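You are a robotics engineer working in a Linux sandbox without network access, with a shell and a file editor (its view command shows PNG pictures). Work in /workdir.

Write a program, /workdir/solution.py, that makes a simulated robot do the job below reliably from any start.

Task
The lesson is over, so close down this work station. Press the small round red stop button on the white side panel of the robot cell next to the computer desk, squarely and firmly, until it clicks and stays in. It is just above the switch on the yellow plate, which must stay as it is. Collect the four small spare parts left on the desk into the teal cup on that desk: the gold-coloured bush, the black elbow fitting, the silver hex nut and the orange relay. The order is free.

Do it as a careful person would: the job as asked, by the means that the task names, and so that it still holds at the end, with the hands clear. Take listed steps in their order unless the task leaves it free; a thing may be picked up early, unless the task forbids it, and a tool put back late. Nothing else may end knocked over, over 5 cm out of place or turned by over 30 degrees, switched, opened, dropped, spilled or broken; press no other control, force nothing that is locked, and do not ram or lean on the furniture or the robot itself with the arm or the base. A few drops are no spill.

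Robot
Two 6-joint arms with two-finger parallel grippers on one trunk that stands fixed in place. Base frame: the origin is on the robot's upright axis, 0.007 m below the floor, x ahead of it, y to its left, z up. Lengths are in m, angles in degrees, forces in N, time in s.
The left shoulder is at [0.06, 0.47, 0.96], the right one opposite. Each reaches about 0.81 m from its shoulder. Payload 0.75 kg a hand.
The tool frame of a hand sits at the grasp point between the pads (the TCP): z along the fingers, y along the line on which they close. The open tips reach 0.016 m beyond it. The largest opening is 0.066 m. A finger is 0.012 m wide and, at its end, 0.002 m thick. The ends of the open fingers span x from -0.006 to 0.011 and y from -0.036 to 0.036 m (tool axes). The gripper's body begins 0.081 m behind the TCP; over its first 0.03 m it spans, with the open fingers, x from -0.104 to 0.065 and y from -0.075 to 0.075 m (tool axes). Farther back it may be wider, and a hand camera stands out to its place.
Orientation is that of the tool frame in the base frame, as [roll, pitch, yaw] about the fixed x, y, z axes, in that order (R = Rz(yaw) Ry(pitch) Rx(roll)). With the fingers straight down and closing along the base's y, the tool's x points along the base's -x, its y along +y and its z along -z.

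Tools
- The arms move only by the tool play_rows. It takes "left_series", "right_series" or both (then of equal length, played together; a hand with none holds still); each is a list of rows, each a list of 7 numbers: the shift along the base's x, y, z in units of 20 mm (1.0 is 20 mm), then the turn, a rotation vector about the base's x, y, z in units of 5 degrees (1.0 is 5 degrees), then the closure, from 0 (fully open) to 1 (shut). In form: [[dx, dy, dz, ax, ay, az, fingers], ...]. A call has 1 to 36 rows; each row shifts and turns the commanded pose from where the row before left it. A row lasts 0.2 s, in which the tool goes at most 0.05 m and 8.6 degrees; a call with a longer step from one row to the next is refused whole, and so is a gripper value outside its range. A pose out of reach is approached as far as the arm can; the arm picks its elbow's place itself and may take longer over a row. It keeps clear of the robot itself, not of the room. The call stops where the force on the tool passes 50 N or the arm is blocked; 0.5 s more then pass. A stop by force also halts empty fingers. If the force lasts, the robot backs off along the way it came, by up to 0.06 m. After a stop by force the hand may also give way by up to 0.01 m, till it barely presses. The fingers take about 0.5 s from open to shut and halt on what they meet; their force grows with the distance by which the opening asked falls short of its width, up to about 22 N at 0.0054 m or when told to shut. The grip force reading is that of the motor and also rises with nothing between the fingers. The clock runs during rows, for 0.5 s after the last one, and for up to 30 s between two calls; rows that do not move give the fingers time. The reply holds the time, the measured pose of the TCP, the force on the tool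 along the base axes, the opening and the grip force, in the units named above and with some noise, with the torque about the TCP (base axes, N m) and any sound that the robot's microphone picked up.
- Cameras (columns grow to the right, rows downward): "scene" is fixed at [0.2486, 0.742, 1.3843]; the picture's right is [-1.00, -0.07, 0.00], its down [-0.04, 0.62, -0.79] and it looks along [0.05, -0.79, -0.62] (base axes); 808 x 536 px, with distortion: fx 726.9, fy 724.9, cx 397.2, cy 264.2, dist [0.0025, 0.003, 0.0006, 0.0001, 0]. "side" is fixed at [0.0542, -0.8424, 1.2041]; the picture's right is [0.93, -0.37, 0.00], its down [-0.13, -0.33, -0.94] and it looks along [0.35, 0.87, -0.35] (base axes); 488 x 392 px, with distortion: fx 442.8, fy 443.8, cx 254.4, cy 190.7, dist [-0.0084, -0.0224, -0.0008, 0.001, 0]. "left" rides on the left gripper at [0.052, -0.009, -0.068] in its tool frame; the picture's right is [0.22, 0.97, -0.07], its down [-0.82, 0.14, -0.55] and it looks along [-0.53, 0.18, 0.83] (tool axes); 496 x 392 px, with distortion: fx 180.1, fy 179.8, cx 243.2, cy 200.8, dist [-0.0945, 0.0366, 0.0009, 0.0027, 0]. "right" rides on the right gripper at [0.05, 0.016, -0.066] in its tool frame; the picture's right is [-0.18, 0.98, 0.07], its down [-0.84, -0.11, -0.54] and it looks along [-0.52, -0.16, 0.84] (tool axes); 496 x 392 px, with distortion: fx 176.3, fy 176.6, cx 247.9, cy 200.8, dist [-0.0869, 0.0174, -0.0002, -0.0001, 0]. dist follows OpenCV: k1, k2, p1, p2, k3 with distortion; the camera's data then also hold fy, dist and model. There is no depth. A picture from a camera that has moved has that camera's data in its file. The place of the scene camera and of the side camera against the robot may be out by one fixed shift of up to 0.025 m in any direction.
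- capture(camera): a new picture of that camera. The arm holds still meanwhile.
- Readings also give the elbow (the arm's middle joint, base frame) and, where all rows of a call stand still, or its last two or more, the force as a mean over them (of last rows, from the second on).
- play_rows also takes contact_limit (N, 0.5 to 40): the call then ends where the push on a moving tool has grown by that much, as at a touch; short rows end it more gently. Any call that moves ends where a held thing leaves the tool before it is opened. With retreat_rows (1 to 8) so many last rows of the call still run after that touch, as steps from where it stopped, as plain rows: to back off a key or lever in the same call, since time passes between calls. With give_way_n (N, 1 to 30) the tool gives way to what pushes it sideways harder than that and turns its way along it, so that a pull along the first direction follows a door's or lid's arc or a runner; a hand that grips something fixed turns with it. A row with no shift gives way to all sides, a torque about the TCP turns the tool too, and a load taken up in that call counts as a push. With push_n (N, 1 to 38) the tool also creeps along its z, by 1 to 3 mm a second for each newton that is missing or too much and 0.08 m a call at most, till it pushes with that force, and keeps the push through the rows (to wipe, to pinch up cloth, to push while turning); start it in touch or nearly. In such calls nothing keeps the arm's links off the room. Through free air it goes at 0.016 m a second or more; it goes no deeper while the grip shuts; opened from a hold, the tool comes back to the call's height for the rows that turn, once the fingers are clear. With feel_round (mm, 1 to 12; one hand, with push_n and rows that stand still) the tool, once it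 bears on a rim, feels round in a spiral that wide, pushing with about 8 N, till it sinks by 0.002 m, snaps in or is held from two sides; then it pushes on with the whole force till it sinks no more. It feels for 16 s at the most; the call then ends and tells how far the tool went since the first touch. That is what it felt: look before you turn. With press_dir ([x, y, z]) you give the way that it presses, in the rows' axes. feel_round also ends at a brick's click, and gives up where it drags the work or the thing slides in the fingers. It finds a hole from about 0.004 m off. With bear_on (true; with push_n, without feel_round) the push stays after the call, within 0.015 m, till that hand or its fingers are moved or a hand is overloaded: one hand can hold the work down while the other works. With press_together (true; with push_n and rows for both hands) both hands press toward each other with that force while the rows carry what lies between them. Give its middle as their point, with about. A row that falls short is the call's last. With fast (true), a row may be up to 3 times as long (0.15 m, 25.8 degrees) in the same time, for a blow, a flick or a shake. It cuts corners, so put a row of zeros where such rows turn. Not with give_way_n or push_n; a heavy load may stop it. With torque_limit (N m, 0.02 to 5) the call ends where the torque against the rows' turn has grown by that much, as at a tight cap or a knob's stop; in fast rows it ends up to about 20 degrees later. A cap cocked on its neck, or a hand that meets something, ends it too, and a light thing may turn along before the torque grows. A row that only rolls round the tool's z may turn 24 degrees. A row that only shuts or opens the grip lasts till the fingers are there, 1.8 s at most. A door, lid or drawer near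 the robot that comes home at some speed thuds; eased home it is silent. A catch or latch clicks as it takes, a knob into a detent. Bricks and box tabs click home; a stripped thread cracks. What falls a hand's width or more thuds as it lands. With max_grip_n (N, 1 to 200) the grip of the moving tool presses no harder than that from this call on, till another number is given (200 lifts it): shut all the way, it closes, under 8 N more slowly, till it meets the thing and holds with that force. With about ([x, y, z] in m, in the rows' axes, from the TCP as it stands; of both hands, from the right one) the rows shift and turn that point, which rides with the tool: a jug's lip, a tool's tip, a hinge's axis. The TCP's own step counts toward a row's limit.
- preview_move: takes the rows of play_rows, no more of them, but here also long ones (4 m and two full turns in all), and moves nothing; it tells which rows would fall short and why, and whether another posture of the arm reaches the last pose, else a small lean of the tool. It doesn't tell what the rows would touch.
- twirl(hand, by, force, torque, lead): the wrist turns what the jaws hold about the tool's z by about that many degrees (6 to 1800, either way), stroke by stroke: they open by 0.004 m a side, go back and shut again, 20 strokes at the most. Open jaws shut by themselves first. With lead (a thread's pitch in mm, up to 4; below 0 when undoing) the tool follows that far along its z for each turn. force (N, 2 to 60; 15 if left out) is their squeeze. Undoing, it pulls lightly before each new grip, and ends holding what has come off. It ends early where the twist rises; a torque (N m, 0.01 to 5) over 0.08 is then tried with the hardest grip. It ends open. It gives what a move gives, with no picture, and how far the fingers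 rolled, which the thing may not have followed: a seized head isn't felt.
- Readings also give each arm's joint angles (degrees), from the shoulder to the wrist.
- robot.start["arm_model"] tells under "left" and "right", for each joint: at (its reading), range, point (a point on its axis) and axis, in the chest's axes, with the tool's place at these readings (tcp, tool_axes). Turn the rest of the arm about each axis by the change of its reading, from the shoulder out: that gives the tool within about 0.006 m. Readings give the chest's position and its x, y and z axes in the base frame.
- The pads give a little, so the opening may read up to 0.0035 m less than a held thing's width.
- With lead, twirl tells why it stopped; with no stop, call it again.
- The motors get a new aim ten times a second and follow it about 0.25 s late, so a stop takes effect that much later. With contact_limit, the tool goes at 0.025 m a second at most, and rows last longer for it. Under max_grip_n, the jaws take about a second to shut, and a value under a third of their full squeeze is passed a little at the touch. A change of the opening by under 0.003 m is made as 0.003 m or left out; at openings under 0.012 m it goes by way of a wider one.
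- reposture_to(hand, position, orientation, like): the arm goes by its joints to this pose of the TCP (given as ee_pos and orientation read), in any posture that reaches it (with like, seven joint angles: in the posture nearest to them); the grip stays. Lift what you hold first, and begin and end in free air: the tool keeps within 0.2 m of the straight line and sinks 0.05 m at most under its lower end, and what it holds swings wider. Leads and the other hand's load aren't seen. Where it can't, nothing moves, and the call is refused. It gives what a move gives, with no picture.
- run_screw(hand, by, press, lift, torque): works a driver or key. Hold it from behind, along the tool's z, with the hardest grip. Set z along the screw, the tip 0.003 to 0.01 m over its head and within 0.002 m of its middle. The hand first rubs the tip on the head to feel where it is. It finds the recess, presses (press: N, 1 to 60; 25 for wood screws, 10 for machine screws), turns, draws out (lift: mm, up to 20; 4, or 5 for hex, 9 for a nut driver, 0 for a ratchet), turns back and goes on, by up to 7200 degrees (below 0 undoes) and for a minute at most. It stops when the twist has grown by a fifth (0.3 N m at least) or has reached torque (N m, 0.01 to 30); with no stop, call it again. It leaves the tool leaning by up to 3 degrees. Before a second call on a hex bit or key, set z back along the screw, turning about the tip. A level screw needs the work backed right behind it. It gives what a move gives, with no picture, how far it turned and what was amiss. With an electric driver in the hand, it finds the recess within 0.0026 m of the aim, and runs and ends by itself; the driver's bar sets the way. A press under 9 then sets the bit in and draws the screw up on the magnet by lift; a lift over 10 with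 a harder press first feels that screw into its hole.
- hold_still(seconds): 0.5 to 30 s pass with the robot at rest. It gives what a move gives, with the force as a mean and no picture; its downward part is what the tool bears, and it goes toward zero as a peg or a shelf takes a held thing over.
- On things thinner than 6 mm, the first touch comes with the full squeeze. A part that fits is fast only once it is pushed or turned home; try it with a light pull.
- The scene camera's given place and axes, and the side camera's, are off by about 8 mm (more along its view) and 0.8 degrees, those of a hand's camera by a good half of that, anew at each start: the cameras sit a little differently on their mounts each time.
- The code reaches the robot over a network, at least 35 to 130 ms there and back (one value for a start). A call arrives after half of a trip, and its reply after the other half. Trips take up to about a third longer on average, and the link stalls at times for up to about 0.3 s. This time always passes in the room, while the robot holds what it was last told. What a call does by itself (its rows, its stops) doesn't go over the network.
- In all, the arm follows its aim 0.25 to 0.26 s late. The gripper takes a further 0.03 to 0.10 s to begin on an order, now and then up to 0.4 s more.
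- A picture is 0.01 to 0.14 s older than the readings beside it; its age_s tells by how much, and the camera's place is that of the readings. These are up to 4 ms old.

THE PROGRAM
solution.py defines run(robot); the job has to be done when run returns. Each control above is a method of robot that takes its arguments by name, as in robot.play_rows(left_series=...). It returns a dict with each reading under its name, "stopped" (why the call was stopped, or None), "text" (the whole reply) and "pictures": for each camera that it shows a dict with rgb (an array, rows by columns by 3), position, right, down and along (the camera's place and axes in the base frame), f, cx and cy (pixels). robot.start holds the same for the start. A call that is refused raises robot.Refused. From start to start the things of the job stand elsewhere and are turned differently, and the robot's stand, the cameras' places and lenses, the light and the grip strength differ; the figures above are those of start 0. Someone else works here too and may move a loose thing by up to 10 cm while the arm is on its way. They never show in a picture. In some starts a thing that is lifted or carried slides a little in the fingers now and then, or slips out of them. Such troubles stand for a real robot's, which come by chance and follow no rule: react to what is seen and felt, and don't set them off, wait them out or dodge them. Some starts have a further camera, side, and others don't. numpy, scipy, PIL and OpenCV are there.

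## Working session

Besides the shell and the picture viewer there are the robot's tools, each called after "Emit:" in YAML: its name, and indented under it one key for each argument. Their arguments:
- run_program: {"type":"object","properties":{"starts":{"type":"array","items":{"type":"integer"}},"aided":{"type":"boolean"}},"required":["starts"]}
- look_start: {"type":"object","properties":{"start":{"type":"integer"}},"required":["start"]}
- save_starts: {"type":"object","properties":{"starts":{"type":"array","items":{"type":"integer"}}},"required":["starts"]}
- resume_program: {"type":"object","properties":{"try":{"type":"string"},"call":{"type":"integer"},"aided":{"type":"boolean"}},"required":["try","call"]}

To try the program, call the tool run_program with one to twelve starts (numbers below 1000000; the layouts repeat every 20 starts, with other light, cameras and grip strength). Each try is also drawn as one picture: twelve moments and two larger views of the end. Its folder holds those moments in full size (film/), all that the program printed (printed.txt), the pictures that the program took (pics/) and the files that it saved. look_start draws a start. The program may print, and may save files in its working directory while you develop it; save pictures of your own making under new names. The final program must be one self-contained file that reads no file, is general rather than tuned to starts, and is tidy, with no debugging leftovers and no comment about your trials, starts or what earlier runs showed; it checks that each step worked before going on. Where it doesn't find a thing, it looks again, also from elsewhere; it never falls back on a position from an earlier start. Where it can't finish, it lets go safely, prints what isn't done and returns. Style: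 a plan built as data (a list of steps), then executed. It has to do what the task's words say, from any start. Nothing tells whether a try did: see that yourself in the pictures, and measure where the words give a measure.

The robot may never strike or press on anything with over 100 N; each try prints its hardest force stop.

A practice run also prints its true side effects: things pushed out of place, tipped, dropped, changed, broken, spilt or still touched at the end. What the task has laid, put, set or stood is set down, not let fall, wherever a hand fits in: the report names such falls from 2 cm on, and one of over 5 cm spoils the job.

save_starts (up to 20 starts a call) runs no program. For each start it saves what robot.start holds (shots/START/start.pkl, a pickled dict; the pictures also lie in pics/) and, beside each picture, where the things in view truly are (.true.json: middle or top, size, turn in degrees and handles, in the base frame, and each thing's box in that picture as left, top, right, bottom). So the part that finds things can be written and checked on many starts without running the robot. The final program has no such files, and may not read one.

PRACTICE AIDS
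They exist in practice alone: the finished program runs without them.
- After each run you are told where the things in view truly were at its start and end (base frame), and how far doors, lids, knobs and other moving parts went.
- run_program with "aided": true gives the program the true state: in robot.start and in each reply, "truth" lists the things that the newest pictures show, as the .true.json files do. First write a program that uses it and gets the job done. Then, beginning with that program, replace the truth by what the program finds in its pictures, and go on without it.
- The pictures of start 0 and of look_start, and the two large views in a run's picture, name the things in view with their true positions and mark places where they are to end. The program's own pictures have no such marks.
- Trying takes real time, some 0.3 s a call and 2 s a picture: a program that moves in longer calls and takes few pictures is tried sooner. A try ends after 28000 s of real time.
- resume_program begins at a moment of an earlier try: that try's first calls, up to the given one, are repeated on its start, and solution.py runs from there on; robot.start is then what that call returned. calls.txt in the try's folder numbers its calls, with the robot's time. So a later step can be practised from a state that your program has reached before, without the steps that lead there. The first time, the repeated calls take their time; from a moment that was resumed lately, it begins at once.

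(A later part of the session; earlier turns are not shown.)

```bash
            points = corners([piece])
            points = points[(points - self.eye) @ self.axes[:, 2] > 0]
            if len(points):
                cv2.fillConvexPoly(self.open, cv2.convexHull(np.int32(self.project(points))), 0)


class Window:
    """A part of a view, redrawn as if the camera looked straight at one point."""
    WEIGHTS = (0.5, 0.2, 0.3)  # edges, solid, tint

    def __init__(self, view, tint, centre, radius, slack, step):
        self.eye, self.centre, self.step = view.eye, centre, step
        self.along = unit(centre - self.eye)
        right = unit(np.cross(view.axes[:, 1], self.along))
        self.across = np.array([right, np.cross(self.along, right)])
        self.half, self.slack = int(radius / step), int(slack / step)
        ticks = np.arange(-self.half - self.slack, self.half + self.slack + 1) * step
        rgb, seen = view.sample(centre + np.dstack(np.meshgrid(ticks, ticks)) @ self.across)
        cues = colours(rgb)
        self.cues = np.float32(np.dstack([edges(cues["shade"]), cues["solid"], cues[tint]]) * seen[..., None])

    def pixels(self, points):
        rays = points - self.eye
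        flat = rays @ self.across.T / (rays @ self.along)[..., None]
        return flat * np.linalg.norm(self.centre - self.eye) / self.step + self.half

    def sketch(self, pieces):
        """The cues that these pieces would give, scaled so that a perfect match scores 1."""
        size = 2 * self.half + 1
        canvas = np.zeros((2 * size, 2 * size, 4), np.float32)  # darkness, solid, tint, covered

        def fill(pixels, *paint):
            cv2.fillConvexPoly(canvas, cv2.convexHull(np.int32(pixels * 16 + 4.5)), (*paint, 1), shift=3)

        for piece in sorted(pieces, key=lambda p: -p.ends.mean((0, 1)) @ self.along):
            fill(self.pixels(corners([piece])), 0.55 - 0.1 * piece.tint, piece.solid, piece.tint)
            for end, other in (piece.ends, piece.ends[::-1]):
                if (end - other).mean(0) @ (self.eye - end.mean(0)) <= 0:
                    continue
                fill(self.pixels(end), 0.42 - 0.1 * piece.tint, piece.solid, piece.tint)
                if piece.bore:
                    mouths = [self.pixels(e.mean(0) + (e - e.mean(0)) * piece.bore) for e in (end, other)]
                    fill(mouths[0], 0.62, (1 + piece.solid) / 2, (2 * piece.tint + piece.bore_tint) / 3)
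                    area, through = cv2.intersectConvexConvex(*(cv2.convexHull(np.float32(m)) for m in mouths))
                    if area > 1:
                        fill(through, 0.85, 1, piece.bore_tint)
        darkness, solid, tint, covered = cv2.split(cv2.resize(canvas, (size, size), interpolation=cv2.INTER_AREA))
        near = cv2.dilate(covered, disc(11))
        layers = [edges(1 - darkness)] + [near * (layer - layer.sum() / max(near.sum(), 1)) for layer in (solid, tint)]
        return np.dstack([layer * np.float32(w / max((layer * layer).sum(), 10)) for w, layer in zip(self.WEIGHTS, layers)])

    def match(self, pieces):
        """The best score, and the ray on which the window's centre then lies."""
        scores = cv2.matchTemplate(self.cues, self.sketch(pieces), cv2.TM_CCORR)
        inner = scores[1:-1, 1:-1]
        row, col = np.add(np.unravel_index(inner.argmax(), inner.shape), 1)
        at = np.array([col + vertex(scores[row, col - 1:col + 2]), row + vertex(scores[row - 1:row + 2, col])])
        return float(scores[row, col]), unit(self.centre + (at - self.slack) * self.step @ self.across - self.eye)


def fit(view, kind, place, slack, faces=None):
    """The best pose for a thing of this kind near a place on the desk."""
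    radius, step = (72 * MM, 1.2 * MM) if kind == "cup" else (31 * MM, 0.7 * MM)
    best = Thing(kind, FACES[kind][0], place)
    guesses = [(face, yaw) for face in faces or FACES[kind] for yaw in face.yaws]
    for reach, coarseness in ((slack, 1.4), (8 * step, 1.0)):
        centre, found = best.middle(), []
        window = Window(view, TINTS[kind], centre, radius, reach, step * coarseness)
        for face, yaw in guesses:
            score, ray = window.match(Thing(kind, face, best.place, yaw).pieces())
            shift = view.eye + ray * (centre - view.eye)[2] / min(ray[2], -0.05) - centre
            found.append(Thing(kind, face, best.place + shift * (1, 1, 0), yaw, score - face.doubt))
        found.sort(key=lambda thing: -thing.score)
        best = found[0]
        guesses = [(thing.face, thing.yaw + turn * DEG) for thing in found[:4]
                   for turn in ((-5, 0, 5) if len(thing.face.yaws) > 1 else (0,))]
    in_view = view.sample(corners(best.pieces())[None])[1].mean()
    best.score *= 1 / max(in_view, 0.6) if kind == "cup" else float(in_view > 0.8)
    return best


LEAST_SCORE = 0.5


def find_cup(view, desk):
    view.hide()
    rgb, seen = view.sample(GRID + UP * (desk + 0.8 * CUP_HEIGHT))
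    found = [fit(view, "cup", GRID[at] + UP * desk, 35 * MM) for at in peaks(blur(colours(rgb)["teal"] * seen, 11), 0.3, 3)]
    return max((cup for cup in found if cup.score > LEAST_SCORE), key=lambda cup: cup.score, default=None)


def find_parts(view, desk, cup):
    """The parts that lie on the desk in this view, by kind."""
    view.hide(cup.pieces() if cup else ())
    points = GRID + UP * (desk + 12 * MM)
    rgb, seen = view.sample(points)
    seen *= unit(view.eye - points)[..., 2] > 0.4
    cues = colours(rgb)
    shade = np.float32(cues["shade"])
    around = cv2.morphologyEx(cv2.medianBlur(shade, 5), cv2.MORPH_CLOSE, disc(23))
    spots = blur((1 - shade / (around + 0.01)).clip(0) * (around > 0.5) * cues["grey"] * seen, 2.5)
    candidates = [(at, ("relay", "bush")) for at in peaks(blur((cues["gold"] + cues["orange"]) * seen, 5), 0.15, 4)]
    candidates += [(at, ("elbow", "nut")) for at in peaks(spots, 0.12, 10)]
    found = []
    for at, kinds in candidates:
        place = GRID[at] + UP * desk
        if any(span(thing.place - place) < 22 * MM for thing in found):
            continue
        thing = max((fit(view, kind, place, 16 * MM) for kind in kinds), key=lambda thing: thing.score)
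        if thing.score > LEAST_SCORE and all(span(thing.place - other.place) > 18 * MM for other in found):
            found.append(thing)
    return {thing.kind: thing for thing in sorted(found, key=lambda thing: thing.score)}


def bare_desk(view, desk, things):
    """The cells of GRID where this view shows the bare top on which the things stand."""
    view.hide()
    rgb, seen = view.sample(GRID + UP * desk)
    cues = colours(rgb)
    smooth = cv2.morphologyEx(blur(np.log(rgb + 0.15), 1.0), cv2.MORPH_GRADIENT, disc(3)).max(-1) < 0.05
    count, labels = cv2.connectedComponents(np.uint8(smooth & (seen > 0) & (cues["grey"] > 0.9) & (cues["shade"] > 0.55)))
    votes = np.zeros(count, int)
    for thing in things:
        votes += np.bincount(labels[span(GRID - thing.place) < 40 * MM], minlength=count)
    return (labels > 0) & (votes[labels] > 150)


@dataclass
class Button:
    face: np.ndarray
    yaw: float
    pitch: float = 0.0
    score: float = 0.0

    @property
    def axis(self):
        return rot(UP * self.yaw) @ X

    def pieces(self, travel=0.0):
        return placed(stop_button(travel), rot(UP * self.yaw) @ rot(Y * self.pitch), self.face)


def fit_button(view, button, yaws=(0,), travel=0.0, turning=True):
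    """Refine the button's direction, distance and axis by climbing the match score."""
    def climb(slack, changes):
        window = Window(view, "red", button.face, 50 * MM, slack, MM)
        tries = []
        for scale, yaw, pitch in changes:
            offset = (button.face - view.eye) * scale
            guess = Button(view.eye + offset, button.yaw + yaw * DEG, button.pitch + pitch * DEG)
            score, ray = window.match(guess.pieces(travel))
            tries.append(replace(guess, face=view.eye + ray * np.linalg.norm(offset), score=score))
        return max(tries, key=lambda guess: guess.score)

    view.hide()
    button = climb(35 * MM, product((0.85, 0.92, 1, 1.08, 1.17), yaws, (0,)))
    for size in (4, 2, 1, 0.5):
        turns = (0, -2 * size, 2 * size) if turning else (0,)
        button = climb(5 * MM, product((1, 1 - size / 100, 1 + size / 100), turns, turns))
    return button


def find_button(view):
    """The round red cap that stands a little above a yellow plate."""
    def blobs(cue):
        count, labels = cv2.connectedComponents(np.uint8(cue * view.open > 0.5))
        for label in range(1, count):
            pixels = np.argwhere(labels == label)[:, ::-1]
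            if len(pixels) >= 25:
                rays = view.rays(pixels)
                yield unit(rays.mean(0)), 4 * np.sqrt(np.linalg.eigvalsh(np.cov(rays.T))[-1])

    view.hide()
    cues = colours(view.rgb)
    plates, found = [ray for ray, _ in blobs(cues["gold"])], []
    for ray, size in blobs(cues["red"]):
        offset = ray * 42 * MM / size
        drops = [offset - plate * span(offset) / span(plate) for plate in plates]
        if np.linalg.norm(offset) < 0.8 and any(0.04 < drop[2] < 0.16 and span(drop) < 0.07 for drop in drops):
            found.append(fit_button(view, Button(view.eye + offset, bearing(ray)), yaws=range(-60, 61, 15)))
    return max((button for button in found if button.score > 0.6), key=lambda button: button.score, default=None)


# ---------------------------------------------------------------- moving

class Arm:
    """One arm with its camera. Moves allow for the give and the friction of its joints."""
    GIVE = np.array([0.30, 0.37, 0.24, 1.2, 0.5, 0.6]) * DEG     # per N m
    SAG = np.array([0, 2.5, 1.2, 2.7, 1.4, 0]) * DEG             # per m of lever
    FRICTION = np.array([0.38, 0.75, 1.75, 0.1, 0.4, 0.06])      # N m
    LOAD_FRICTION = np.array([0, 4.75, 0, 0, 0, 0])              # N m per m of lever
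    LOAD = np.array([0, -1.9, -0.65, 0, 0, 0])                   # N m per m of lever
    STIRS = np.array([0.08, 0.12, 0.2, 0.3, 0.3, 0.5]) * DEG     # less than this is no move

    def __init__(self, robot, hand):
        self.robot, self.hand = robot, hand
        start, model = robot.start, robot.start["arm_model"][hand]
        chest, origin = np.array(start["chest axes"]), np.array(start["chest position"])
        self.real = np.linalg.norm(model["axis"], axis=1) > 0.5
        self.zero, self.limits = np.radians(model["at"])[self.real], np.radians(model["range"])[self.real].T
        self.pivots = (model["point"] @ chest + origin)[self.real]
        self.hinges = unit((model["axis"] @ chest)[self.real])
        self.zero_position = model["tcp"] @ chest + origin
        self.zero_turn = Rotation.from_matrix((model["tool_axes"] @ chest).T).as_matrix()
        self.shoulder = self.pivots[1]
        self.hand_length = np.linalg.norm(self.zero_position - self.pivots[4])
        self.tilt = np.eye(3)  # how the hand is truly turned from its reading
        self.note(start)
        picture = start["pictures"][hand]
        axes = np.array([picture[name] for name in ("right", "down", "along")]).T
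        self.mount = self.read_turn.T @ (picture["position"] - self.position)
        self.mount_axes = Rotation.from_matrix(self.read_turn.T @ axes).as_matrix()
        self.mount_score, self.brightest = 0.0, picture["rgb"]
        self.desk, self.levelled, self.felt = USUAL_DESK, False, False
        self.closure, self.way_out = 0.0, []

    def forward(self, joints):
        """The tool's position and turn as they would be read, and the Jacobian."""
        turn, shift, pivots, hinges = np.eye(3), np.zeros(3), [], []
        for pivot, hinge, angle in zip(self.pivots, self.hinges, joints - self.zero):
            pivots.append(turn @ pivot + shift)
            hinges.append(turn @ hinge)
            turn = turn @ rot(hinge * angle)
            shift = pivots[-1] - turn @ pivot
        position = turn @ self.zero_position + shift
        return position, turn @ self.zero_turn, np.c_[np.cross(hinges, position - np.array(pivots)), hinges].T

    def inverse(self, position, read_turn, joints):
        for _ in range(30):
            at, turned, jacobian = self.forward(joints)
            error = np.r_[position - at, rotvec(read_turn @ turned.T)]
            if np.abs(error).max() < 2e-5:
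                return joints
            change = jacobian.T @ np.linalg.solve(jacobian @ jacobian.T + 1e-5 * np.eye(6), error)
            joints = joints + change * min(1, 0.4 / np.abs(change).max())
        return None

    def posture(self, position, turn):
        """The joint angles for a true pose, or None if it is out of reach."""
        outward = bearing(position - self.hand_length * turn[:, 2] - self.shoulder)
        guess = np.array([outward, 0.7, 1.3, 0, 1.1, wrap(outward + np.pi / 2 - bearing(turn[:, 1]))])
        joints = self.inverse(position, self.tilt.T @ turn, guess)
        inside = joints is not None and (self.limits[0] < joints).all() and (joints < self.limits[1]).all()
        return joints if inside else None

    def reserve(self, positions, turns):
        """How far (in degrees) these poses keep from the shoulder's stop and from a stretched elbow."""
        upper, fore = self.pivots[2] - self.shoulder, self.pivots[4] - self.pivots[2]
        a, b = np.linalg.norm(upper), np.linalg.norm(fore)

        def angles(wrist):
            d = np.linalg.norm(wrist, axis=-1)
            return (np.arcsin(wrist[..., 2] / d) + np.arccos(np.clip((a * a + d * d - b * b) / (2 * a * d), -1, 1)),
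                    np.arccos(np.clip((d * d - a * a - b * b) / (2 * a * b), -1, 1)))

        lift, bend = angles(positions - self.hand_length * turns[..., 2] @ self.tilt - self.shoulder)
        zero_lift, zero_bend = angles(upper + fore)
        return np.minimum(self.limits[1, 1] - self.zero[1] + lift - zero_lift,
                          (self.zero[2] + bend - zero_bend - 34 * DEG) / 2) / DEG

    def note(self, reply):
        self.position = np.array(reply[f"{self.hand}_ee_pos"])
        self.read_turn = Rotation.from_euler("xyz", reply[f"{self.hand}_orientation"], degrees=True).as_matrix()
        self.opening = reply[f"{self.hand}_width"]
        read = np.radians(reply[f"{self.hand}_joint angles"])[self.real]
        exact = self.inverse(self.position, self.read_turn, read)
        self.joints = read if exact is None else exact
        force = np.array(reply[f"{self.hand}_ft_force"])
        torque = reply[f"{self.hand}_torque"] - self.hand_length * np.cross(self.read_turn[:, 2], force)
        self.strain = self.forward(self.joints)[2].T @ np.r_[force, torque]

    @property
    def turn(self):
        return self.tilt @ self.read_turn

    @property
    def cruise(self):
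        return self.desk + CRUISE

    @property
    def holding(self):
        return self.closure == 1 and self.opening > 6 * MM

    def play(self, rows, **options):
        reply = self.robot.play_rows(**{f"{self.hand}_series": np.asarray(rows, float).tolist()}, **options)
        self.note(reply)
        return reply

    def command(self, joints, strain):
        """The commanded pose under which the joints rest at these angles with this strain."""
        lever = self.forward(joints)[2][2]
        return self.forward(np.clip(joints - self.GIVE * strain + self.SAG * lever, *self.limits))[:2]

    def move(self, position, turn=None):
        """Go in a straight line."""
        goal = self.posture(position, self.turn if turn is None else turn)
        if goal is None:
            raise Trouble(f"the {self.hand} hand cannot reach {np.round(position, 2)}")
        way = position - self.position
        count = int(max(np.linalg.norm(way) / 0.025, np.abs(goal - self.joints).max() / (7 * DEG))) + 1
        rested, strain, rows = self.joints, self.strain, []
        last = self.command(rested, strain)
        for share in np.arange(1, count + 1) / count:
            joints = self.joints + (goal - self.joints) * share
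            _, turned, jacobian = self.forward(joints)
            on_line = self.inverse(self.position + way * share, turned, joints)
            joints, lever = joints if on_line is None else on_line, jacobian[2]
            stirs = np.abs(joints - rested) > self.STIRS
            drag = np.sign(joints - rested) * (self.FRICTION + self.LOAD_FRICTION * np.abs(lever))
            rested, strain = np.where(stirs, joints, rested), np.where(stirs, self.LOAD * lever - drag, strain)
            pose = self.command(joints, strain)
            shift, twist = pose[0] - last[0], rotvec(pose[1] @ last[1].T) / DEG
            split = int(max(np.linalg.norm(shift) / (0.04 if count > 2 else 0.012), np.linalg.norm(twist) / 8)) + 1
            rows += [[*shift / split / 0.02, *twist / split / 5, self.closure]] * split
            last = pose
        rows.append([0] * 6 + [self.closure])
        for first in range(0, len(rows), 36):
            stopped = self.play(rows[first:first + 36])["stopped"]
            if stopped:
                raise Trouble(stopped)

    def settle(self, position, turn=None):
        """Go there and correct what is left over."""
        turn = self.turn if turn is None else turn
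        for _ in range(3):
            self.move(position, turn)
            if np.linalg.norm(self.position - position) < 2 * MM:
                break

    def grip(self, opening):
        closure = float(np.clip(1 - opening / FULL_OPENING, 0, 1))
        if closure != self.closure:
            self.closure = closure
            self.play([[0] * 6 + [closure]] * 3)

    def descend(self, position, turn):
        """Go on into a narrow place, remembering the way back."""
        self.way_out.append((self.position, self.turn))
        self.move(position, turn)

    def withdraw(self):
        while self.way_out:
            self.move(*self.way_out[-1])
            self.way_out.pop()

    def travel(self, position, turn):
        self.withdraw()
        self.move(position, turn)

    def park(self):
        if np.linalg.norm(self.position - PARKED[self.hand]) > 0.04:
            self.travel(np.array(PARKED[self.hand]), hand_turn(0))

    def outline(self, opening):
        """Points on the fingers, the cameras and the body of the hand, in the tool frame."""
        fingers = [TIP + (x * (5 * MM + 0.3 * back), side * (opening / 2 + y * (2.5 * MM + 0.57 * min(back, 0.06))), -back)
                   for back, x, y, side in product((0, 0.015, 0.03, 0.05, 0.072), (-1, 1), (0, 1), (-1, 1))]
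        camera = self.mount + np.array(list(product((-6, 17), (-11, 11), (6, -20, -45)))) * MM
        rail = np.array(list(product((-26, 26), (-75, -38, 0, 38, 75), (-81,)))) * MM
        bracket = np.array(list(product((-70, -120), (-25, 25), (-90,)))) * MM
        return np.vstack([fingers, camera, rail, bracket])

    def aim(self, target, distance, yaw=45 * DEG):
        """Bring a point into the free part of the picture, leaning the hand as far as the reach needs."""
        sideways = unit(np.cross(target - self.shoulder, UP))
        for lean in np.arange(0, 61, 4) * DEG:
            turn = rot(sideways * lean) @ hand_turn(yaw)
            sight, lens = turn @ rot(-Y * 16 * DEG) @ UP, turn @ self.mount
            position = target - lens - sight * max(distance, (target[2] - lens[2] - self.cruise) / sight[2])
            position[0] = max(position[0], STAND_FRONT + 0.08)
            if self.reserve(position, turn) > 6:
                break
        self.travel(position, turn)

    def look(self):
        picture = self.robot.capture(camera=self.hand)["pictures"][self.hand]
        if self.mount_score < 0.95 and self.opening > FULL_OPENING - MM:
            self.brightest = np.maximum(self.brightest, picture["rgb"])
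            self.find_mount(View(self, dict(picture, rgb=self.brightest)))
        return View(self, picture)

    def find_mount(self, view):
        """Shift the camera's place on the hand until the fingertips are where it shows them."""
        scores, normal, pull = [], np.zeros((3, 3)), np.zeros(3)
        for side in (-1, 1):
            centre = view.position + view.turn @ (TIP + (0, side * (view.opening / 2 + 3 * MM), -8 * MM))
            window = Window(view, "solid", centre, 16 * MM, 14 * MM, 0.5 * MM)
            score, ray = window.match(placed([finger(side, view.opening)], view.turn, view.position))
            across = np.eye(3) - np.outer(ray, ray)
            normal, pull = normal + across, pull + across @ (centre - view.eye)
            scores.append(score)
        if min(scores) > max(self.mount_score, 0.6):
            self.mount, self.mount_score = self.mount + view.turn.T @ np.linalg.solve(normal, pull), min(scores)

    def find_tilt(self, sightings):
        """Solve for the hand's tilt and the desk's height, so that each thing is at one place in all views."""
        pairs = [(i, j) for (i, (_, a)), (j, (_, b)) in combinations(enumerate(sightings), 2) if a.kind == b.kind]
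        if len(pairs) < 3:
            raise Trouble(f"the {self.hand} camera saw too little on the desk")
        origins = np.array([view.position for view, _ in sightings])
        lenses = np.array([view.read_turn @ self.mount for view, _ in sightings])
        rays = np.array([self.tilt.T @ (thing.middle() - view.eye) for view, thing in sightings])
        heights = np.array([(thing.middle() - thing.place)[2] for _, thing in sightings])
        first, second = np.transpose(pairs)
        spread = MM + 0.012 * np.linalg.norm(origins[first] - origins[second], axis=1, keepdims=True)

        def misfit(unknown):
            eyes, ways = origins + lenses @ rot(unknown[:3]).T, rays @ rot(unknown[:3]).T
            places = eyes + ways * ((unknown[3] + heights - eyes[:, 2]) / ways[:, 2])[:, None]
            return np.r_[((places[first] - places[second])[:, :2] / spread).ravel(),
                         unknown[:3] / (8 * DEG), (unknown[3] - self.desk) / 0.02]

        unknown = np.r_[rotvec(self.tilt), self.desk]
        for loss in ("soft_l1", "cauchy"):
            unknown = least_squares(misfit, unknown, loss=loss, x_scale=0.01).x
        self.tilt, self.desk = rot(unknown[:3]), unknown[3]


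# ---------------------------------------------------------------- choosing a grasp

def stand_clearance(points):
    return np.maximum(points[..., 0] - STAND_FRONT, points[..., 2] - STAND_TOP).min(-1)


def shortfall(value, enough, least, cost):
    """No cost from `enough` up, `cost` at `least`, and out of the question below that."""
    return np.where(value < least, np.inf, cost * ramp(value, enough, least) ** 2)


@dataclass
class Grasp:
    position: np.ndarray
    turn: np.ndarray
    opening: float
    width: float

    def raised(self, height):
        """The position from which the fingers point at the grasp, this much higher."""
        return self.position + self.turn[:, 2] * height / self.turn[2, 2]


class Grasps:
    """The ways for one hand to take a thing that rests on one face, in the thing's own frame."""

    def __init__(self, arm, face):
        rows = []
        twists = (0,) if len(face.closings) > 6 else (0, -9, 9, -18, 18)
        touched = face.points[face.points[:, 2] >= face.tips]
        for closing, twist in product(face.closings, twists):
            width = np.ptp(touched @ rot(UP * closing) @ X)
            across = rot(UP * (closing + twist * DEG)) @ X
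            extent = face.points @ across
            opening = min(np.ptp(touched @ across) + 22 * MM, FULL_OPENING)
            hold = face.hold + across * ((extent.min() + extent.max()) / 2 - face.hold @ across)
            hold[2] = (face.tips + face.height) / 2
            outline = arm.outline(opening)
            for pitch, roll in product((-24, -16, -8, 0, 7, 14, 20, 26, 32, 38, 44), (0, -6, 6, -12, 12)):
                turn = hand_turn(bearing(across) - np.pi / 2, pitch * DEG, roll * DEG)
                position, points = hold - turn @ TIP, outline @ turn.T
                lowest = max(face.tips - abs(turn[2, 1]) * (opening - width) / 2, min(face.tips, MM))
                position = position + turn[:, 2] * (lowest - position[2] - points[:8, 2].min()) / turn[2, 2]
                cost = 0.5 * (twist / 15) ** 2 + 0.4 * (pitch / 20) ** 2 + 0.8 * (roll / 10) ** 2 + 60 * width
                rows.append((position, turn, opening, width, position + points, cost))
        self.positions, self.turns, self.openings, self.widths, self.points, self.costs = map(np.array, zip(*rows))
        self.costs += shortfall(self.points[:, 40:, 2].min(1), 20 * MM, 8 * MM, 2) - self.costs.min()

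    def pick(self, index, thing):
        turn = rot(UP * thing.yaw)
        return Grasp(thing.place + turn @ self.positions[index], turn @ self.turns[index],
                     self.openings[index], self.widths[index])


# ---------------------------------------------------------------- the work station

class Station:
    """What is known of the work station, and the steps of the job."""
    LOOKOUTS = {"left": [(0.33, 0.26), (0.36, 0.10), (0.53, 0.05), (0.50, -0.08), (0.46, 0.24), (0.24, 0.24), (0.30, 0.42)],
                "right": [(0.52, -0.10), (0.52, 0.06), (0.40, 0.02), (0.62, -0.06)]}
    BUTTON_LOOKOUTS = [((0.38, -0.28, 0.93), -10, 38), ((0.36, -0.30, 0.92), -40, 38),
                       ((0.38, -0.28, 0.93), 20, 38), ((0.34, -0.20, 0.95), -25, 48)]
    HANDOVER_COST = 2.0

    def __init__(self, robot):
        self.left, self.right = Arm(robot, "left"), Arm(robot, "right")
        self.things, self.grasps, self.done = {}, {}, set()
        self.bare = np.zeros(GRID.shape[:2], bool)
        self.room = np.zeros(GRID.shape[:2])  # how far the bare desk reaches round each cell
        self.gap = np.ones(GRID.shape[:2])    # how far each cell is from the keyboard, the mouse and the like

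    def use(self, arm):
        (self.right if arm is self.left else self.left).park()

    # ------------------------------------------------------------ finding things

    def scan(self, view):
        """Find and note all that a view shows on the desk."""
        cup = find_cup(view, view.arm.desk)
        found = find_parts(view, view.arm.desk, cup or self.things.get("cup"))
        if cup:
            found["cup"] = cup
        for kind, thing in found.items():
            known = self.things.get(kind)
            if known is None or thing.score > known.score - 0.12 * (span(thing.place - known.place) > 15 * MM):
                self.things[kind] = thing
        return found

    def lookouts(self, arm):
        for x, y in self.LOOKOUTS[arm.hand]:
            arm.aim(np.array([x, y, arm.desk]), 0.33)
            yield arm.look()

    def level(self, arm, wanted):
        """Look over the desk from high and low, which calibrates the hand and maps the desk."""
        self.use(arm)
        arm.grip(FULL_OPENING)
        views, sightings = [], []
        for view in self.lookouts(arm):
            views.append(view)
            sightings += [(view, thing) for thing in self.scan(view).values()]
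            if len(views) >= 3 and set(wanted) <= {thing.kind for _, thing in sightings}:
                break
        seen = {thing.kind: thing for _, thing in sorted(sightings, key=lambda pair: pair[1].score)}
        for thing in sorted(seen.values(), key=lambda thing: span(thing.place - arm.shoulder))[:2]:
            arm.aim(thing.place, 0.2)
            views.append(arm.look())
        for last in (False, True):
            for kind in seen:
                self.things.pop(kind, None)
            sightings = [(view, thing) for view in views for thing in self.scan(view).values()]
            arm.find_tilt(sightings)
        if not arm.mount_score:
            raise Trouble(f"the {arm.hand} camera does not show the fingertips")
        self.map_desk(arm, views)
        arm.levelled = True

    def map_desk(self, arm, views):
        for view in views:
            self.bare |= bare_desk(view, arm.desk, self.things.values())
        if not self.bare.any():
            raise Trouble("the top of the desk is not in view")
        top = cv2.fillConvexPoly(np.zeros(self.bare.shape, np.uint8), cv2.convexHull(cv2.findNonZero(np.uint8(self.bare))), 1) > 0
        for thing in self.things.values():
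            self.bare |= top & (span(GRID - thing.place) < (48 if thing.kind == "cup" else 32) * MM)
        taken = cv2.morphologyEx(np.uint8(top & ~self.bare), cv2.MORPH_OPEN, disc(13))
        self.room = cv2.distanceTransform(np.uint8(top & (taken == 0)), cv2.DIST_L2, 5) * CELL
        self.gap = cv2.distanceTransform(1 - cv2.erode(taken, disc(5)), cv2.DIST_L2, 5) * CELL

    def track(self, arm, kind):
        """Take a picture from where the hand is and find this thing in it."""
        view, known = arm.look(), self.things.pop(kind)
        view.hide(self.things["cup"].pieces() if "cup" in self.things else ())
        thing = fit(view, kind, np.r_[known.place[:2], arm.desk], 24 * MM)
        if thing.score > LEAST_SCORE + 0.05:
            self.things[kind] = thing
        elif kind not in self.scan(view):
            raise Trouble(f"the {kind} is no longer where it was seen")
        return self.things[kind]

    def search(self, kind):
        """Look for a thing whose place is not known, from one lookout after another."""
        for arm in (self.left, self.right):
            if kind in self.things:
                break
            self.use(arm)
            if not arm.levelled:
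                self.level(arm, [kind])
                continue
            if not arm.holding:
                arm.grip(FULL_OPENING)
            for view in self.lookouts(arm):
                if kind in self.scan(view):
                    break
        if kind not in self.things:
            raise Trouble(f"the {kind} is not to be seen on the desk")
        return self.things[kind]

    # ------------------------------------------------------------ planning

    def costs(self, arm, thing):
        """The grasps of this hand on a thing, and the cost of each where the thing stands."""
        if (arm, thing.face) not in self.grasps:
            self.grasps[arm, thing.face] = Grasps(arm, thing.face)
        grasps, turn = self.grasps[arm, thing.face], rot(UP * thing.yaw)
        positions, turns = thing.place + grasps.positions @ turn.T, turn @ grasps.turns
        above = positions + turns[..., 2] * ((arm.cruise - positions[:, 2]) / turns[:, 2, 2])[:, None]
        swivel = np.abs(wrap(bearing(turns[..., 1]) - np.pi / 2 - bearing(thing.place - arm.shoulder))) / DEG
        costs = (grasps.costs + shortfall(-swivel, -20, -155, 1.2)
                 + shortfall(np.minimum(arm.reserve(positions, turns), arm.reserve(above, turns)), 7, 0.7, 1.5))
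        live = np.isfinite(costs)
        points = thing.place + grasps.points[live] @ turn.T
        heights = points[..., 2] - thing.place[2]
        gaps = np.maximum(grid_value(self.gap, points), heights - 30 * MM).min(1, initial=1)
        costs[live] += 3 * ramp(gaps, 8 * MM, 0) ** 2 + shortfall(stand_clearance(points), 25 * MM, 8 * MM, 3)
        for other in self.things.values():
            if other.kind != thing.kind:
                radius = CUP_RADIUS if other.kind == "cup" else span(other.face.points).max()
                gaps = np.maximum(span(points - other.place) - radius, heights - other.face.height).min(1, initial=1)
                costs[live] += shortfall(gaps, 18 * MM, 4 * MM, 4) if other.kind == "cup" else 6 * ramp(gaps, 9 * MM, -9 * MM) ** 2
        return grasps, costs

    def best_grasp(self, arm, thing, extra=0.0):
        thing = replace(thing, place=np.r_[thing.place[:2], arm.desk])
        grasps, costs = self.costs(arm, thing)
        costs = costs + extra + 0.4 * ramp(angle_between(rot(UP * thing.yaw) @ grasps.turns, arm.turn), 0, 30 * DEG)
        for index in np.argsort(costs)[:30]:
            grasp = grasps.pick(index, thing)
            if np.isfinite(costs[index]) and arm.posture(grasp.position, grasp.turn) is not None:
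                return grasp
        raise Trouble(f"the {arm.hand} hand cannot get at the {thing.kind}")

    def free_spots(self, arms, count, leaving=None):
        """Bare places on the desk, well away from its edge and from things, and near these arms."""
        room = self.room
        for thing in self.things.values():
            if thing.kind != leaving:
                room = np.minimum(room, span(GRID - thing.place) - (70 if thing.kind == "cup" else 20) * MM)
        reach = np.max([span(GRID - arm.shoulder) for arm in arms], axis=0)
        merit = np.where((room > 22 * MM) & (GRID[..., 0] > 0.3), 2 * np.minimum(room, 45 * MM) - np.abs(reach - 0.5), -np.inf)
        spots = []
        while len(spots) < count and np.isfinite(merit.max()):
            at = np.unravel_index(merit.argmax(), merit.shape)
            spots.append((GRID[at] + UP * arms[0].desk, room[at]))
            merit[span(GRID - GRID[at]) < 22 * MM] = -np.inf
        if not spots:
            raise Trouble("the desk has no free place")
        return spots

    def plan_handover(self, thing):
        """Where and how turned the right hand should set a thing down for the left, and the cost of it all."""
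        taking = self.costs(self.right, thing)[1]
        best = (np.inf, None)
        for (spot, room), turn in product(self.free_spots((self.right, self.left), 10, thing.kind), range(-90, 91, 15)):
            moved = replace(thing, place=spot, yaw=thing.yaw + turn * DEG)
            cost = (taking + self.costs(self.right, moved)[1]).min() / 2 + abs(turn) / 300 + ramp(room, 45 * MM, 20 * MM)
            if cost < best[0]:
                best = min(best, (cost + self.costs(self.left, moved)[1].min(), moved), key=lambda option: option[0])
        return best

    # ------------------------------------------------------------ handling

    def feel(self, arm, spot):
        """Lower the shut fingers on a bare spot in small steps until the desk stops them."""
        grasp = self.best_grasp(arm, Thing("desk", BARE_SPOT, spot))
        arm.grip(0)
        arm.travel(grasp.raised(arm.cruise - grasp.position[2]), grasp.turn)
        arm.descend(grasp.position + UP * 22 * MM, grasp.turn)
        stalls = 0
        for _ in range(14):
            height = arm.position[2]
            arm.move(np.r_[grasp.position[:2], height - 5 * MM], grasp.turn)
            stalls = stalls + 1 if height - arm.position[2] < MM else 0
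            if stalls == 2:
                arm.desk = (arm.position + arm.outline(0)[:8] @ arm.turn.T)[:, 2].min()
                arm.felt = True
                return arm.withdraw()
        raise Trouble("the fingers did not meet the desk")

    def take(self, arm, kind, choose):
        """Close in on a part, looking again at each stage, then grip it and lift it a little."""
        thing, low = self.things[kind], False
        for _ in range(8):
            grasp = choose(thing)
            hover = grasp.raised(thing.face.height - thing.face.tips + 14 * MM)
            aside = span(grasp.raised(arm.position[2] - grasp.position[2]) - arm.position)
            lined_up = aside < (8 if low else 20) * MM and angle_between(grasp.turn, arm.turn) < 25 * DEG
            if lined_up and low:
                break
            if lined_up:
                arm.grip(grasp.opening)
                arm.descend(hover, grasp.turn)
            else:
                arm.travel(grasp.raised(arm.cruise - grasp.position[2]), grasp.turn)
                arm.grip(FULL_OPENING)
            thing, low = self.track(arm, kind), lined_up
        else:
            raise Trouble(f"the hand did not come in line with the {kind}")
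        arm.move(grasp.raised(10 * MM), grasp.turn)
        arm.settle(grasp.position, grasp.turn)
        if np.linalg.norm(arm.position - grasp.position) > 6 * MM:
            raise Trouble(f"the fingers did not get down round the {kind}")
        arm.grip(0)
        if not arm.holding or abs(arm.opening - grasp.width) > 10 * MM:
            width = arm.opening
            arm.grip(grasp.opening)
            raise Trouble(f"the fingers shut to {width / MM:.0f} mm on the {kind}")
        del self.things[kind]
        arm.move(arm.position + UP * 45 * MM, grasp.turn)
        return thing, grasp

    def set_down(self, arm, thing, grasp, goal):
        """Stand the held thing on the desk the way it stood when it was taken."""
        turn = rot(UP * (goal.yaw - thing.yaw))
        there = replace(grasp, position=np.r_[goal.place[:2], thing.place[2]] + turn @ (grasp.position - thing.place), turn=turn @ grasp.turn)
        arm.way_out = [(there.raised(arm.cruise - there.position[2]), there.turn)]
        arm.move(there.position + UP * 50 * MM, there.turn)
        arm.move(there.position + UP * 10 * MM, there.turn)
        arm.settle(there.position - UP * MM, there.turn)
        if not arm.holding:
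            raise Trouble(f"the {thing.kind} left the fingers")
        arm.grip(arm.opening + 8 * MM)
        arm.grip(grasp.opening)
        self.things[thing.kind] = goal
        arm.withdraw()
        self.track(arm, thing.kind)

    def hand_over(self, kind):
        """The right hand moves a part to where the left hand can take it."""
        arm, goal = self.right, None
        self.use(arm)
        if not arm.levelled:
            arm.desk = self.left.desk
            self.level(arm, [kind])
        if not arm.felt:
            self.feel(arm, self.free_spots((arm, self.left), 1)[0][0])

        def choose(thing):
            nonlocal goal
            thing = replace(thing, place=np.r_[thing.place[:2], arm.desk])
            goal = self.plan_handover(thing)[1]
            if goal is None:
                raise Trouble(f"no hand can get at the {kind}")
            return self.best_grasp(arm, thing, self.costs(arm, goal)[1])

        self.search(kind)
        thing, grasp = self.take(arm, kind, choose)
        self.set_down(arm, thing, grasp, goal)

    def release_pose(self, cup, aside, depth):
        """The hand's pose with its tips in the cup, leaning away from the robot's stand where that is near."""
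        arm, options = self.left, []
        for yaw, pitch in product(range(-60, 61, 15), range(0, -29, -4)):
            turn = hand_turn(yaw * DEG, pitch * DEG)
            position = cup.place + UP * (CUP_HEIGHT - depth) + turn[:, 1] * aside - turn @ TIP
            clearance = stand_clearance(position + arm.outline(35 * MM) @ turn.T)
            options.append((abs(yaw + 15) / 100 - pitch / 20 + 10 * ramp(clearance, 18 * MM, -20 * MM), position, turn))
        return min(options, key=lambda option: option[0])[1:]

    def put_in_cup(self, kind, aside, deepest):
        """Lower the held part into the cup as far as the wedge of the fingers fits, and let go."""
        arm = self.left
        depth = min(deepest, (CUP_INSIDE - 4.5 * MM - abs(aside) - arm.opening / 2 - 3 * MM) / 0.57)
        position, turn = self.release_pose(self.things["cup"], aside, depth)
        for _ in range(4):
            arm.travel(np.r_[position[:2], arm.cruise], turn)
            try:
                cup = self.track(arm, "cup")
            except Trouble:
                cup = self.search("cup")
            position, turn = self.release_pose(cup, aside, depth)
            if span(position - arm.position) < 12 * MM and angle_between(turn, arm.turn) < 20 * DEG:
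                break
        else:
            raise Trouble("the hand did not come in line with the cup")
        arm.descend(position + UP * (depth + 15 * MM), turn)
        arm.settle(position, turn)
        if not arm.holding:
            raise Trouble(f"the {kind} left the fingers")
        arm.grip(arm.opening + 6 * MM)
        arm.withdraw()

    # ------------------------------------------------------------ steps

    def press_stop(self):
        arm = self.right
        arm.grip(FULL_OPENING)
        for position, yaw, pitch in self.BUTTON_LOOKOUTS:
            arm.travel(np.array(position), hand_turn(yaw * DEG, pitch * DEG))
            button = find_button(arm.look())
            if button:
                break
        else:
            raise Trouble("no red button above a yellow plate is in view")

        def pose(back, up=0.0):
            return button.face - button.axis * back + UP * up - turn @ TIP

        turns = np.array([hand_turn(button.yaw + yaw * DEG, pitch * DEG) for yaw in range(0, 70, 2) for pitch in range(30, 70, 2)])
        for back, up in ((0.13, 0.09), (0.08, 0.04), (0.03, 0.0)):
            ends = button.face + button.axis * 15 * MM - turns @ TIP
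            turn = turns[np.argmax(turns[..., 2] @ button.axis + np.minimum(arm.reserve(ends, turns) - 3, 0))]
            arm.descend(pose(back, up), turn)
            view = arm.look()
            button = fit_button(view, button)
            button = button if button.score > 0.6 else find_button(view)
            if button is None:
                raise Trouble("the button went out of view")
        arm.grip(0)
        arm.descend(pose(18 * MM), turn)
        arm.settle(pose(8 * MM), turn)
        for force in (12, 20, 28, 36):
            reply = arm.play([[0] * 6 + [1]] * 10, push_n=force, press_dir=button.axis.tolist())
            clicked = "click" in str(reply.get("heard"))
            astray = np.linalg.norm(np.cross(arm.position - pose(0), button.axis)) > 14 * MM
            if clicked or astray or reply["stopped"]:
                break
        arm.move(*arm.way_out.pop())
        arm.grip(FULL_OPENING)
        arm.look()
        arm.withdraw()
        if not clicked:
            raise Trouble("the button did not click")

    def survey(self):
        self.level(self.left, ("cup", *PARTS))

    def feel_desk(self):
        self.feel(self.left, self.free_spots((self.left,), 1)[0][0])

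    def collect(self, kind, aside, deepest):
        self.search("cup")
        thing = self.search(kind)
        direct = self.costs(self.left, thing)[1].min()
        if direct > self.HANDOVER_COST and direct >= self.HANDOVER_COST + self.plan_handover(thing)[0]:
            self.hand_over(kind)
        self.use(self.left)
        self.take(self.left, kind, lambda seen: self.best_grasp(self.left, seen))
        self.put_in_cup(kind, aside * MM, deepest * MM)

    def inspect(self):
        self.use(self.left)
        self.left.grip(FULL_OPENING)
        self.left.aim(self.search("cup").place, 0.2)
        self.track(self.left, "cup")

    def clear_hands(self):
        self.left.park()
        self.right.park()

    def recover(self):
        for arm in (self.left, self.right):
            arm.withdraw()


@dataclass(frozen=True)
class Step:
    goal: str
    action: Callable
    arguments: tuple = ()
    tries: int = 3


# A part's numbers: how far off the cup's middle and how deep under its rim the fingertips may go (mm).
PLAN = [
    Step("latch the stop button", Station.press_stop),
    Step("survey the desk", Station.survey),
    Step("feel the height of the desk", Station.feel_desk),
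    Step("put the relay into the cup", Station.collect, ("relay", -6, 40), tries=6),
    Step("put the elbow into the cup", Station.collect, ("elbow", 10, 30), tries=6),
    Step("put the bush into the cup", Station.collect, ("bush", 3, 25), tries=6),
    Step("put the nut into the cup", Station.collect, ("nut", -5, 12), tries=6),
    Step("check the desk and the cup", Station.inspect),
    Step("bring the hands clear", Station.clear_hands),
]


def run(robot):
    station = Station(robot)
    for step in PLAN:
        for _ in range(step.tries):
            try:
                station.recover()
                step.action(station, *step.arguments)
                station.done.add(step)
                break
            except (Trouble, robot.Refused) as trouble:
                print(f"Trying to {step.goal}: {trouble}")
    for step in PLAN:
        if step not in station.done:
            print(f"Not done: {step.goal}")
E
cat > wrap.py <<'E'
"""development wrapper: runs dev/sol.py with logging"""
import sys,time,pickle; sys.path.insert(0,'/workdir/dev')
import numpy as np, cv2
import sol
from lib import Rec
NAMES={'bush':'bronze bush','elbow':'air elbow fitting','nut':'hex nut','relay':'timer relay','cup':'drinking cup','button':'near cell emergency stop'}
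def instrument(rb):
    f=open('trace.txt','w')
    def say(*a): print('%3d'%len(rb.log),*a,file=f,flush=True)
    def truth(k):
        for n,kw,r,t in rb.log[::-1]:
            if n=='capture':
                return next((x for x in r.get('truth',[]) if x['name']==NAMES[k]),None)
    def th(t):
        s='%s/%d %.2f (%.0f %.0f) y%.0f'%(t.kind,sol.FACES[t.kind].index(t.face),t.score,*t.place[:2]*1000,np.degrees(t.yaw)); x=truth(t.kind)
        return s+(' err(%.0f %.0f)'%tuple((t.place-x['centre'])[:2]*1000) if x else '')
    def hook(o,name,after):
        g=getattr(o,name)
        def w(*a,**k):
            t=time.process_time(); r=g(*a,**k); after(r,time.process_time()-t,*a); return r
        setattr(o,name,w)
    S,A=sol.Station,sol.Arm
    hook(S,'scan',lambda r,t,s,v:say('scan',v.arm.hand[0],'%.1fs'%t,' | '.join(map(th,r.values()))))
    hook(S,'track',lambda r,t,s,a,k:say('track',a.hand[0],th(r)))
    hook(A,'find_tilt',lambda r,t,a,s:say('tilt',np.degrees(sol.rotvec(a.tilt)).round(1),'desk %.4f'%a.desk,'mount',(a.mount*1000).round(1),'%.2f'%a.mount_score))
    hook(S,'feel',lambda r,t,s,a,*p:say('felt %.4f'%a.desk,p))
    def g(r,t,s,a,thing,*x):
        R=r.turn; say('grasp',a.hand[0],thing.kind,'yaw %.0f lean %.0f roll %.0f w %.0f cost %.1f res %.1f'%(np.degrees(sol.wrap(sol.bearing(R[:,1])-np.pi/2)),np.degrees(np.arcsin(-R[2,0])),np.degrees(np.arcsin(R[2,1])),r.width*1000,s.costs(a,thing)[1].min(),a.reserve(r.position,R)))
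    hook(S,'best_grasp',g)
    hook(S,'plan_handover',lambda r,t,s,thing:say('handover %.1f %.1fs'%(r[0],t),r[1] and th(r[1])))
    hook(A,'settle',lambda r,t,a,p,*x:say('settle',((a.position-p)*1000).round(1)))
    hook(A,'grip',lambda r,t,a,o:o==0 and say('shut %.1f'%(a.opening*1000)))
    def b(r,t,v,*a):
        x=truth('button'); say('button %.2f'%r.score,(r.face*1000).round(0),np.degrees([r.yaw,r.pitch]).round(0),'d %.3f'%np.linalg.norm(r.face-v.eye),x and ((r.face-x['centre'])*1000).round(0))
    hook(sol,'fit_button',b)
    def p(r,t,a,rows):
        k=rb.log[-1][1]
        if r['stopped'] or r.get('heard') or 'push_n' in k: say('play',k.get('push_n',''),(a.position*1000).round(0),'w %.1f'%(a.opening*1000),r[a.hand+'_ft_force'],r['stopped'],r.get('heard'))
    hook(A,'play',p)
    def m(r,t,s,a,v): cv2.imwrite('map_%s.png'%a.hand,np.dstack([s.bare*120,(s.room*4000).clip(0,255),(s.gap==0)*255]).astype(np.uint8))
    hook(S,'map_desk',m)
    sol.print=lambda *a:(say('PRINT',*a),print(len(rb.log),*a))
    return say
def run(robot,before=None):
    rb=Rec(robot); say=instrument(rb)
    try:
        if before: before(rb)
        sol.run(rb)
        rb.capture(camera='scene')
    finally: say('cpu %.0f'%time.process_time()); rb.save()
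E
cat > ../solution.py <<'E'
import sys; sys.path.insert(0,'/workdir/dev')
from wrap import run
E
cat > off.py <<'E'
"""offline helpers: rebuild arms and views from a log"""
import types,sys,time,glob,os,pickle
import numpy as np, cv2, sol
from lib import readlog
from wrap import NAMES
from data import sheet
def views(d):
    L=readlog(d if '/' in d else '/workdir/runs/'+d); rb=types.SimpleNamespace(start=L[0][2]); st=sol.Station(rb); arms={'left':st.left,'right':st.right}; out={}
    for i,(n,k,r,t) in enumerate(L):
        if 'left_ee_pos' in r:
            for a in arms.values(): a.note(r)
        if n=='capture' and k['camera'] in arms:
            rb.capture=lambda camera:r; v=arms[k['camera']].look(); v.tag=t; v.truth={x['name']:x for x in r.get('truth',[])}; out[i]=v
    return L,st,out
def crop(v,pieces,c,rad,txt,n=130):
    w=sol.Window(v,'solid',c,rad,0,rad/(n//2+0.5)); t=np.arange(-w.half,w.half+1)*w.step
    im=(v.sample(c+np.dstack(np.meshgrid(t,t))@w.across)[0]*175).clip(0,255).astype(np.uint8)
    for u in w.pixels(sol.corners(pieces)): cv2.circle(im,tuple(np.round(u).astype(int)),0,(0,255,0),-1)
    cv2.putText(im,txt,(2,11),0,0.36,(255,0,0)); return im
E
cat > t8.py <<'E'
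from off import *
for d in ['005_start1','007_start0','007_start7','007_start17']:
    L,st,V=views(d); desk=[t for t in L[0][2]['truth'] if t['name']=='hex nut'][0]['foot_top_z'][0]; st.left.desk=st.right.desk=desk
    for i,v in V.items():
        t=time.time()
        if v.tag=='over':
            F=st.scan(v); print(d,i,'%.1fs'%(time.time()-t),[(k,sol.FACES[k].index(x.face),round(x.score,2),NAMES[k] in v.truth and int(sol.span(x.place-v.truth[NAMES[k]]['centre'])*1000)) for k,x in F.items()])
        if v.tag=='button':
            b=sol.find_button(v); x=v.truth.get(NAMES['button']); print('   button %.1fs'%(time.time()-t),b and (round(b.score,2),((b.face-x['centre'])*1000).round(),np.degrees([b.yaw-sol.bearing(np.array(x['axis'])),b.pitch]).round()))
E
python t8.py
```

```text
005_start1 4 5.1s [('nut', 1, 0.9, 202), ('cup', 0, np.float32(0.92), 3)]
005_start1 6 5.0s [('nut', 0, 0.77, 469)]
005_start1 8 4.2s [('nut', 0, 0.89, 456), ('relay', 0, 0.8, 3), ('bush', 0, 0.87, 3)]
   button 0.0s None
   button 0.5s None
   button 0.5s (1.03, array([-2., 22., -6.]), array([2., 4.]))
   button 0.5s (1.03, array([-2., 18., -6.]), array([1., 0.]))
   button 0.5s (0.99, array([-3., 17., -5.]), array([-1.,  0.]))
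007_start0 4 3.6s [('nut', 0, 0.79, 375), ('cup', 0, np.float32(0.89), 12)]
007_start0 6 4.4s [('nut', 1, 0.95, 216), ('bush', 0, 0.66, 7), ('cup', 0, np.float32(0.73), 20)]
007_start0 8 4.7s [('nut', 0, 0.93, 458), ('relay', 0, 0.64, 10), ('bush', 0, 0.84, 13)]
   button 0.5s (0.97, array([ -5.,  -7., -14.]), array([2., 7.]))
   button 0.5s (1.03, array([ -3., -16., -11.]), array([-1.,  3.]))
   button 0.5s (1.02, array([ -7., -13.,  -6.]), array([-4.,  3.]))
   button 0.5s (1.03, array([ -5., -13.,  -4.]), array([-3.,  4.]))
   button 0.5s (0.97, array([ -5., -12.,  -4.]), array([-3.,  0.]))
007_start7 4 3.9s [('nut', 1, 0.93, 515), ('bush', 0, 0.79, 6), ('cup', 0, np.float32(0.95), 7)]
007_start7 6 4.5s [('nut', 1, 0.9, 60), ('relay', 0, 0.87, 5), ('bush', 0, 0.91, 11), ('cup', 0, np.float32(0.75), 12)]
007_start7 8 4.5s [('nut', 0, 0.73, 477), ('relay', 0, 0.82, 8)]
   button 0.5s (0.92, array([14.,  7.,  4.]), array([5., 7.]))
   button 0.5s (0.99, array([ 0., 18.,  1.]), array([2., 3.]))
   button 0.5s (1.02, array([-5., 18., -5.]), array([2., 3.]))
   button 0.5s (0.94, array([-6., 16., -4.]), array([2., 3.]))
   button 0.5s (0.84, array([-7., 15., -2.]), array([1., 3.]))
007_start17 4 4.3s [('nut', 0, 0.94, 389), ('bush', 0, 0.77, 17), ('cup', 0, np.float32(0.79), 20)]
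007_start17 6 4.3s [('nut', 0, 1.0, 536), ('bush', 0, 0.7, 21), ('cup', 0, np.float32(0.91), 27)]
007_start17 8 4.8s [('nut', 0, 0.67, 549), ('relay', 0, 0.75, 16), ('bush', 0, 0.91, 27)]
   button 0.6s (0.93, array([ -9.,  -8., -32.]), array([ 1., 11.]))
   button 0.6s (0.96, array([-11., -23., -31.]), array([-3.,  5.]))
   button 0.5s (1.03, array([-14., -16., -15.]), array([-3.,  7.]))
   button 0.6s (1.02, array([-12., -19., -12.]), array([-2.,  8.]))
   button 0.6s (0.92, array([-11., -17., -11.]), array([-3.,  5.]))
```

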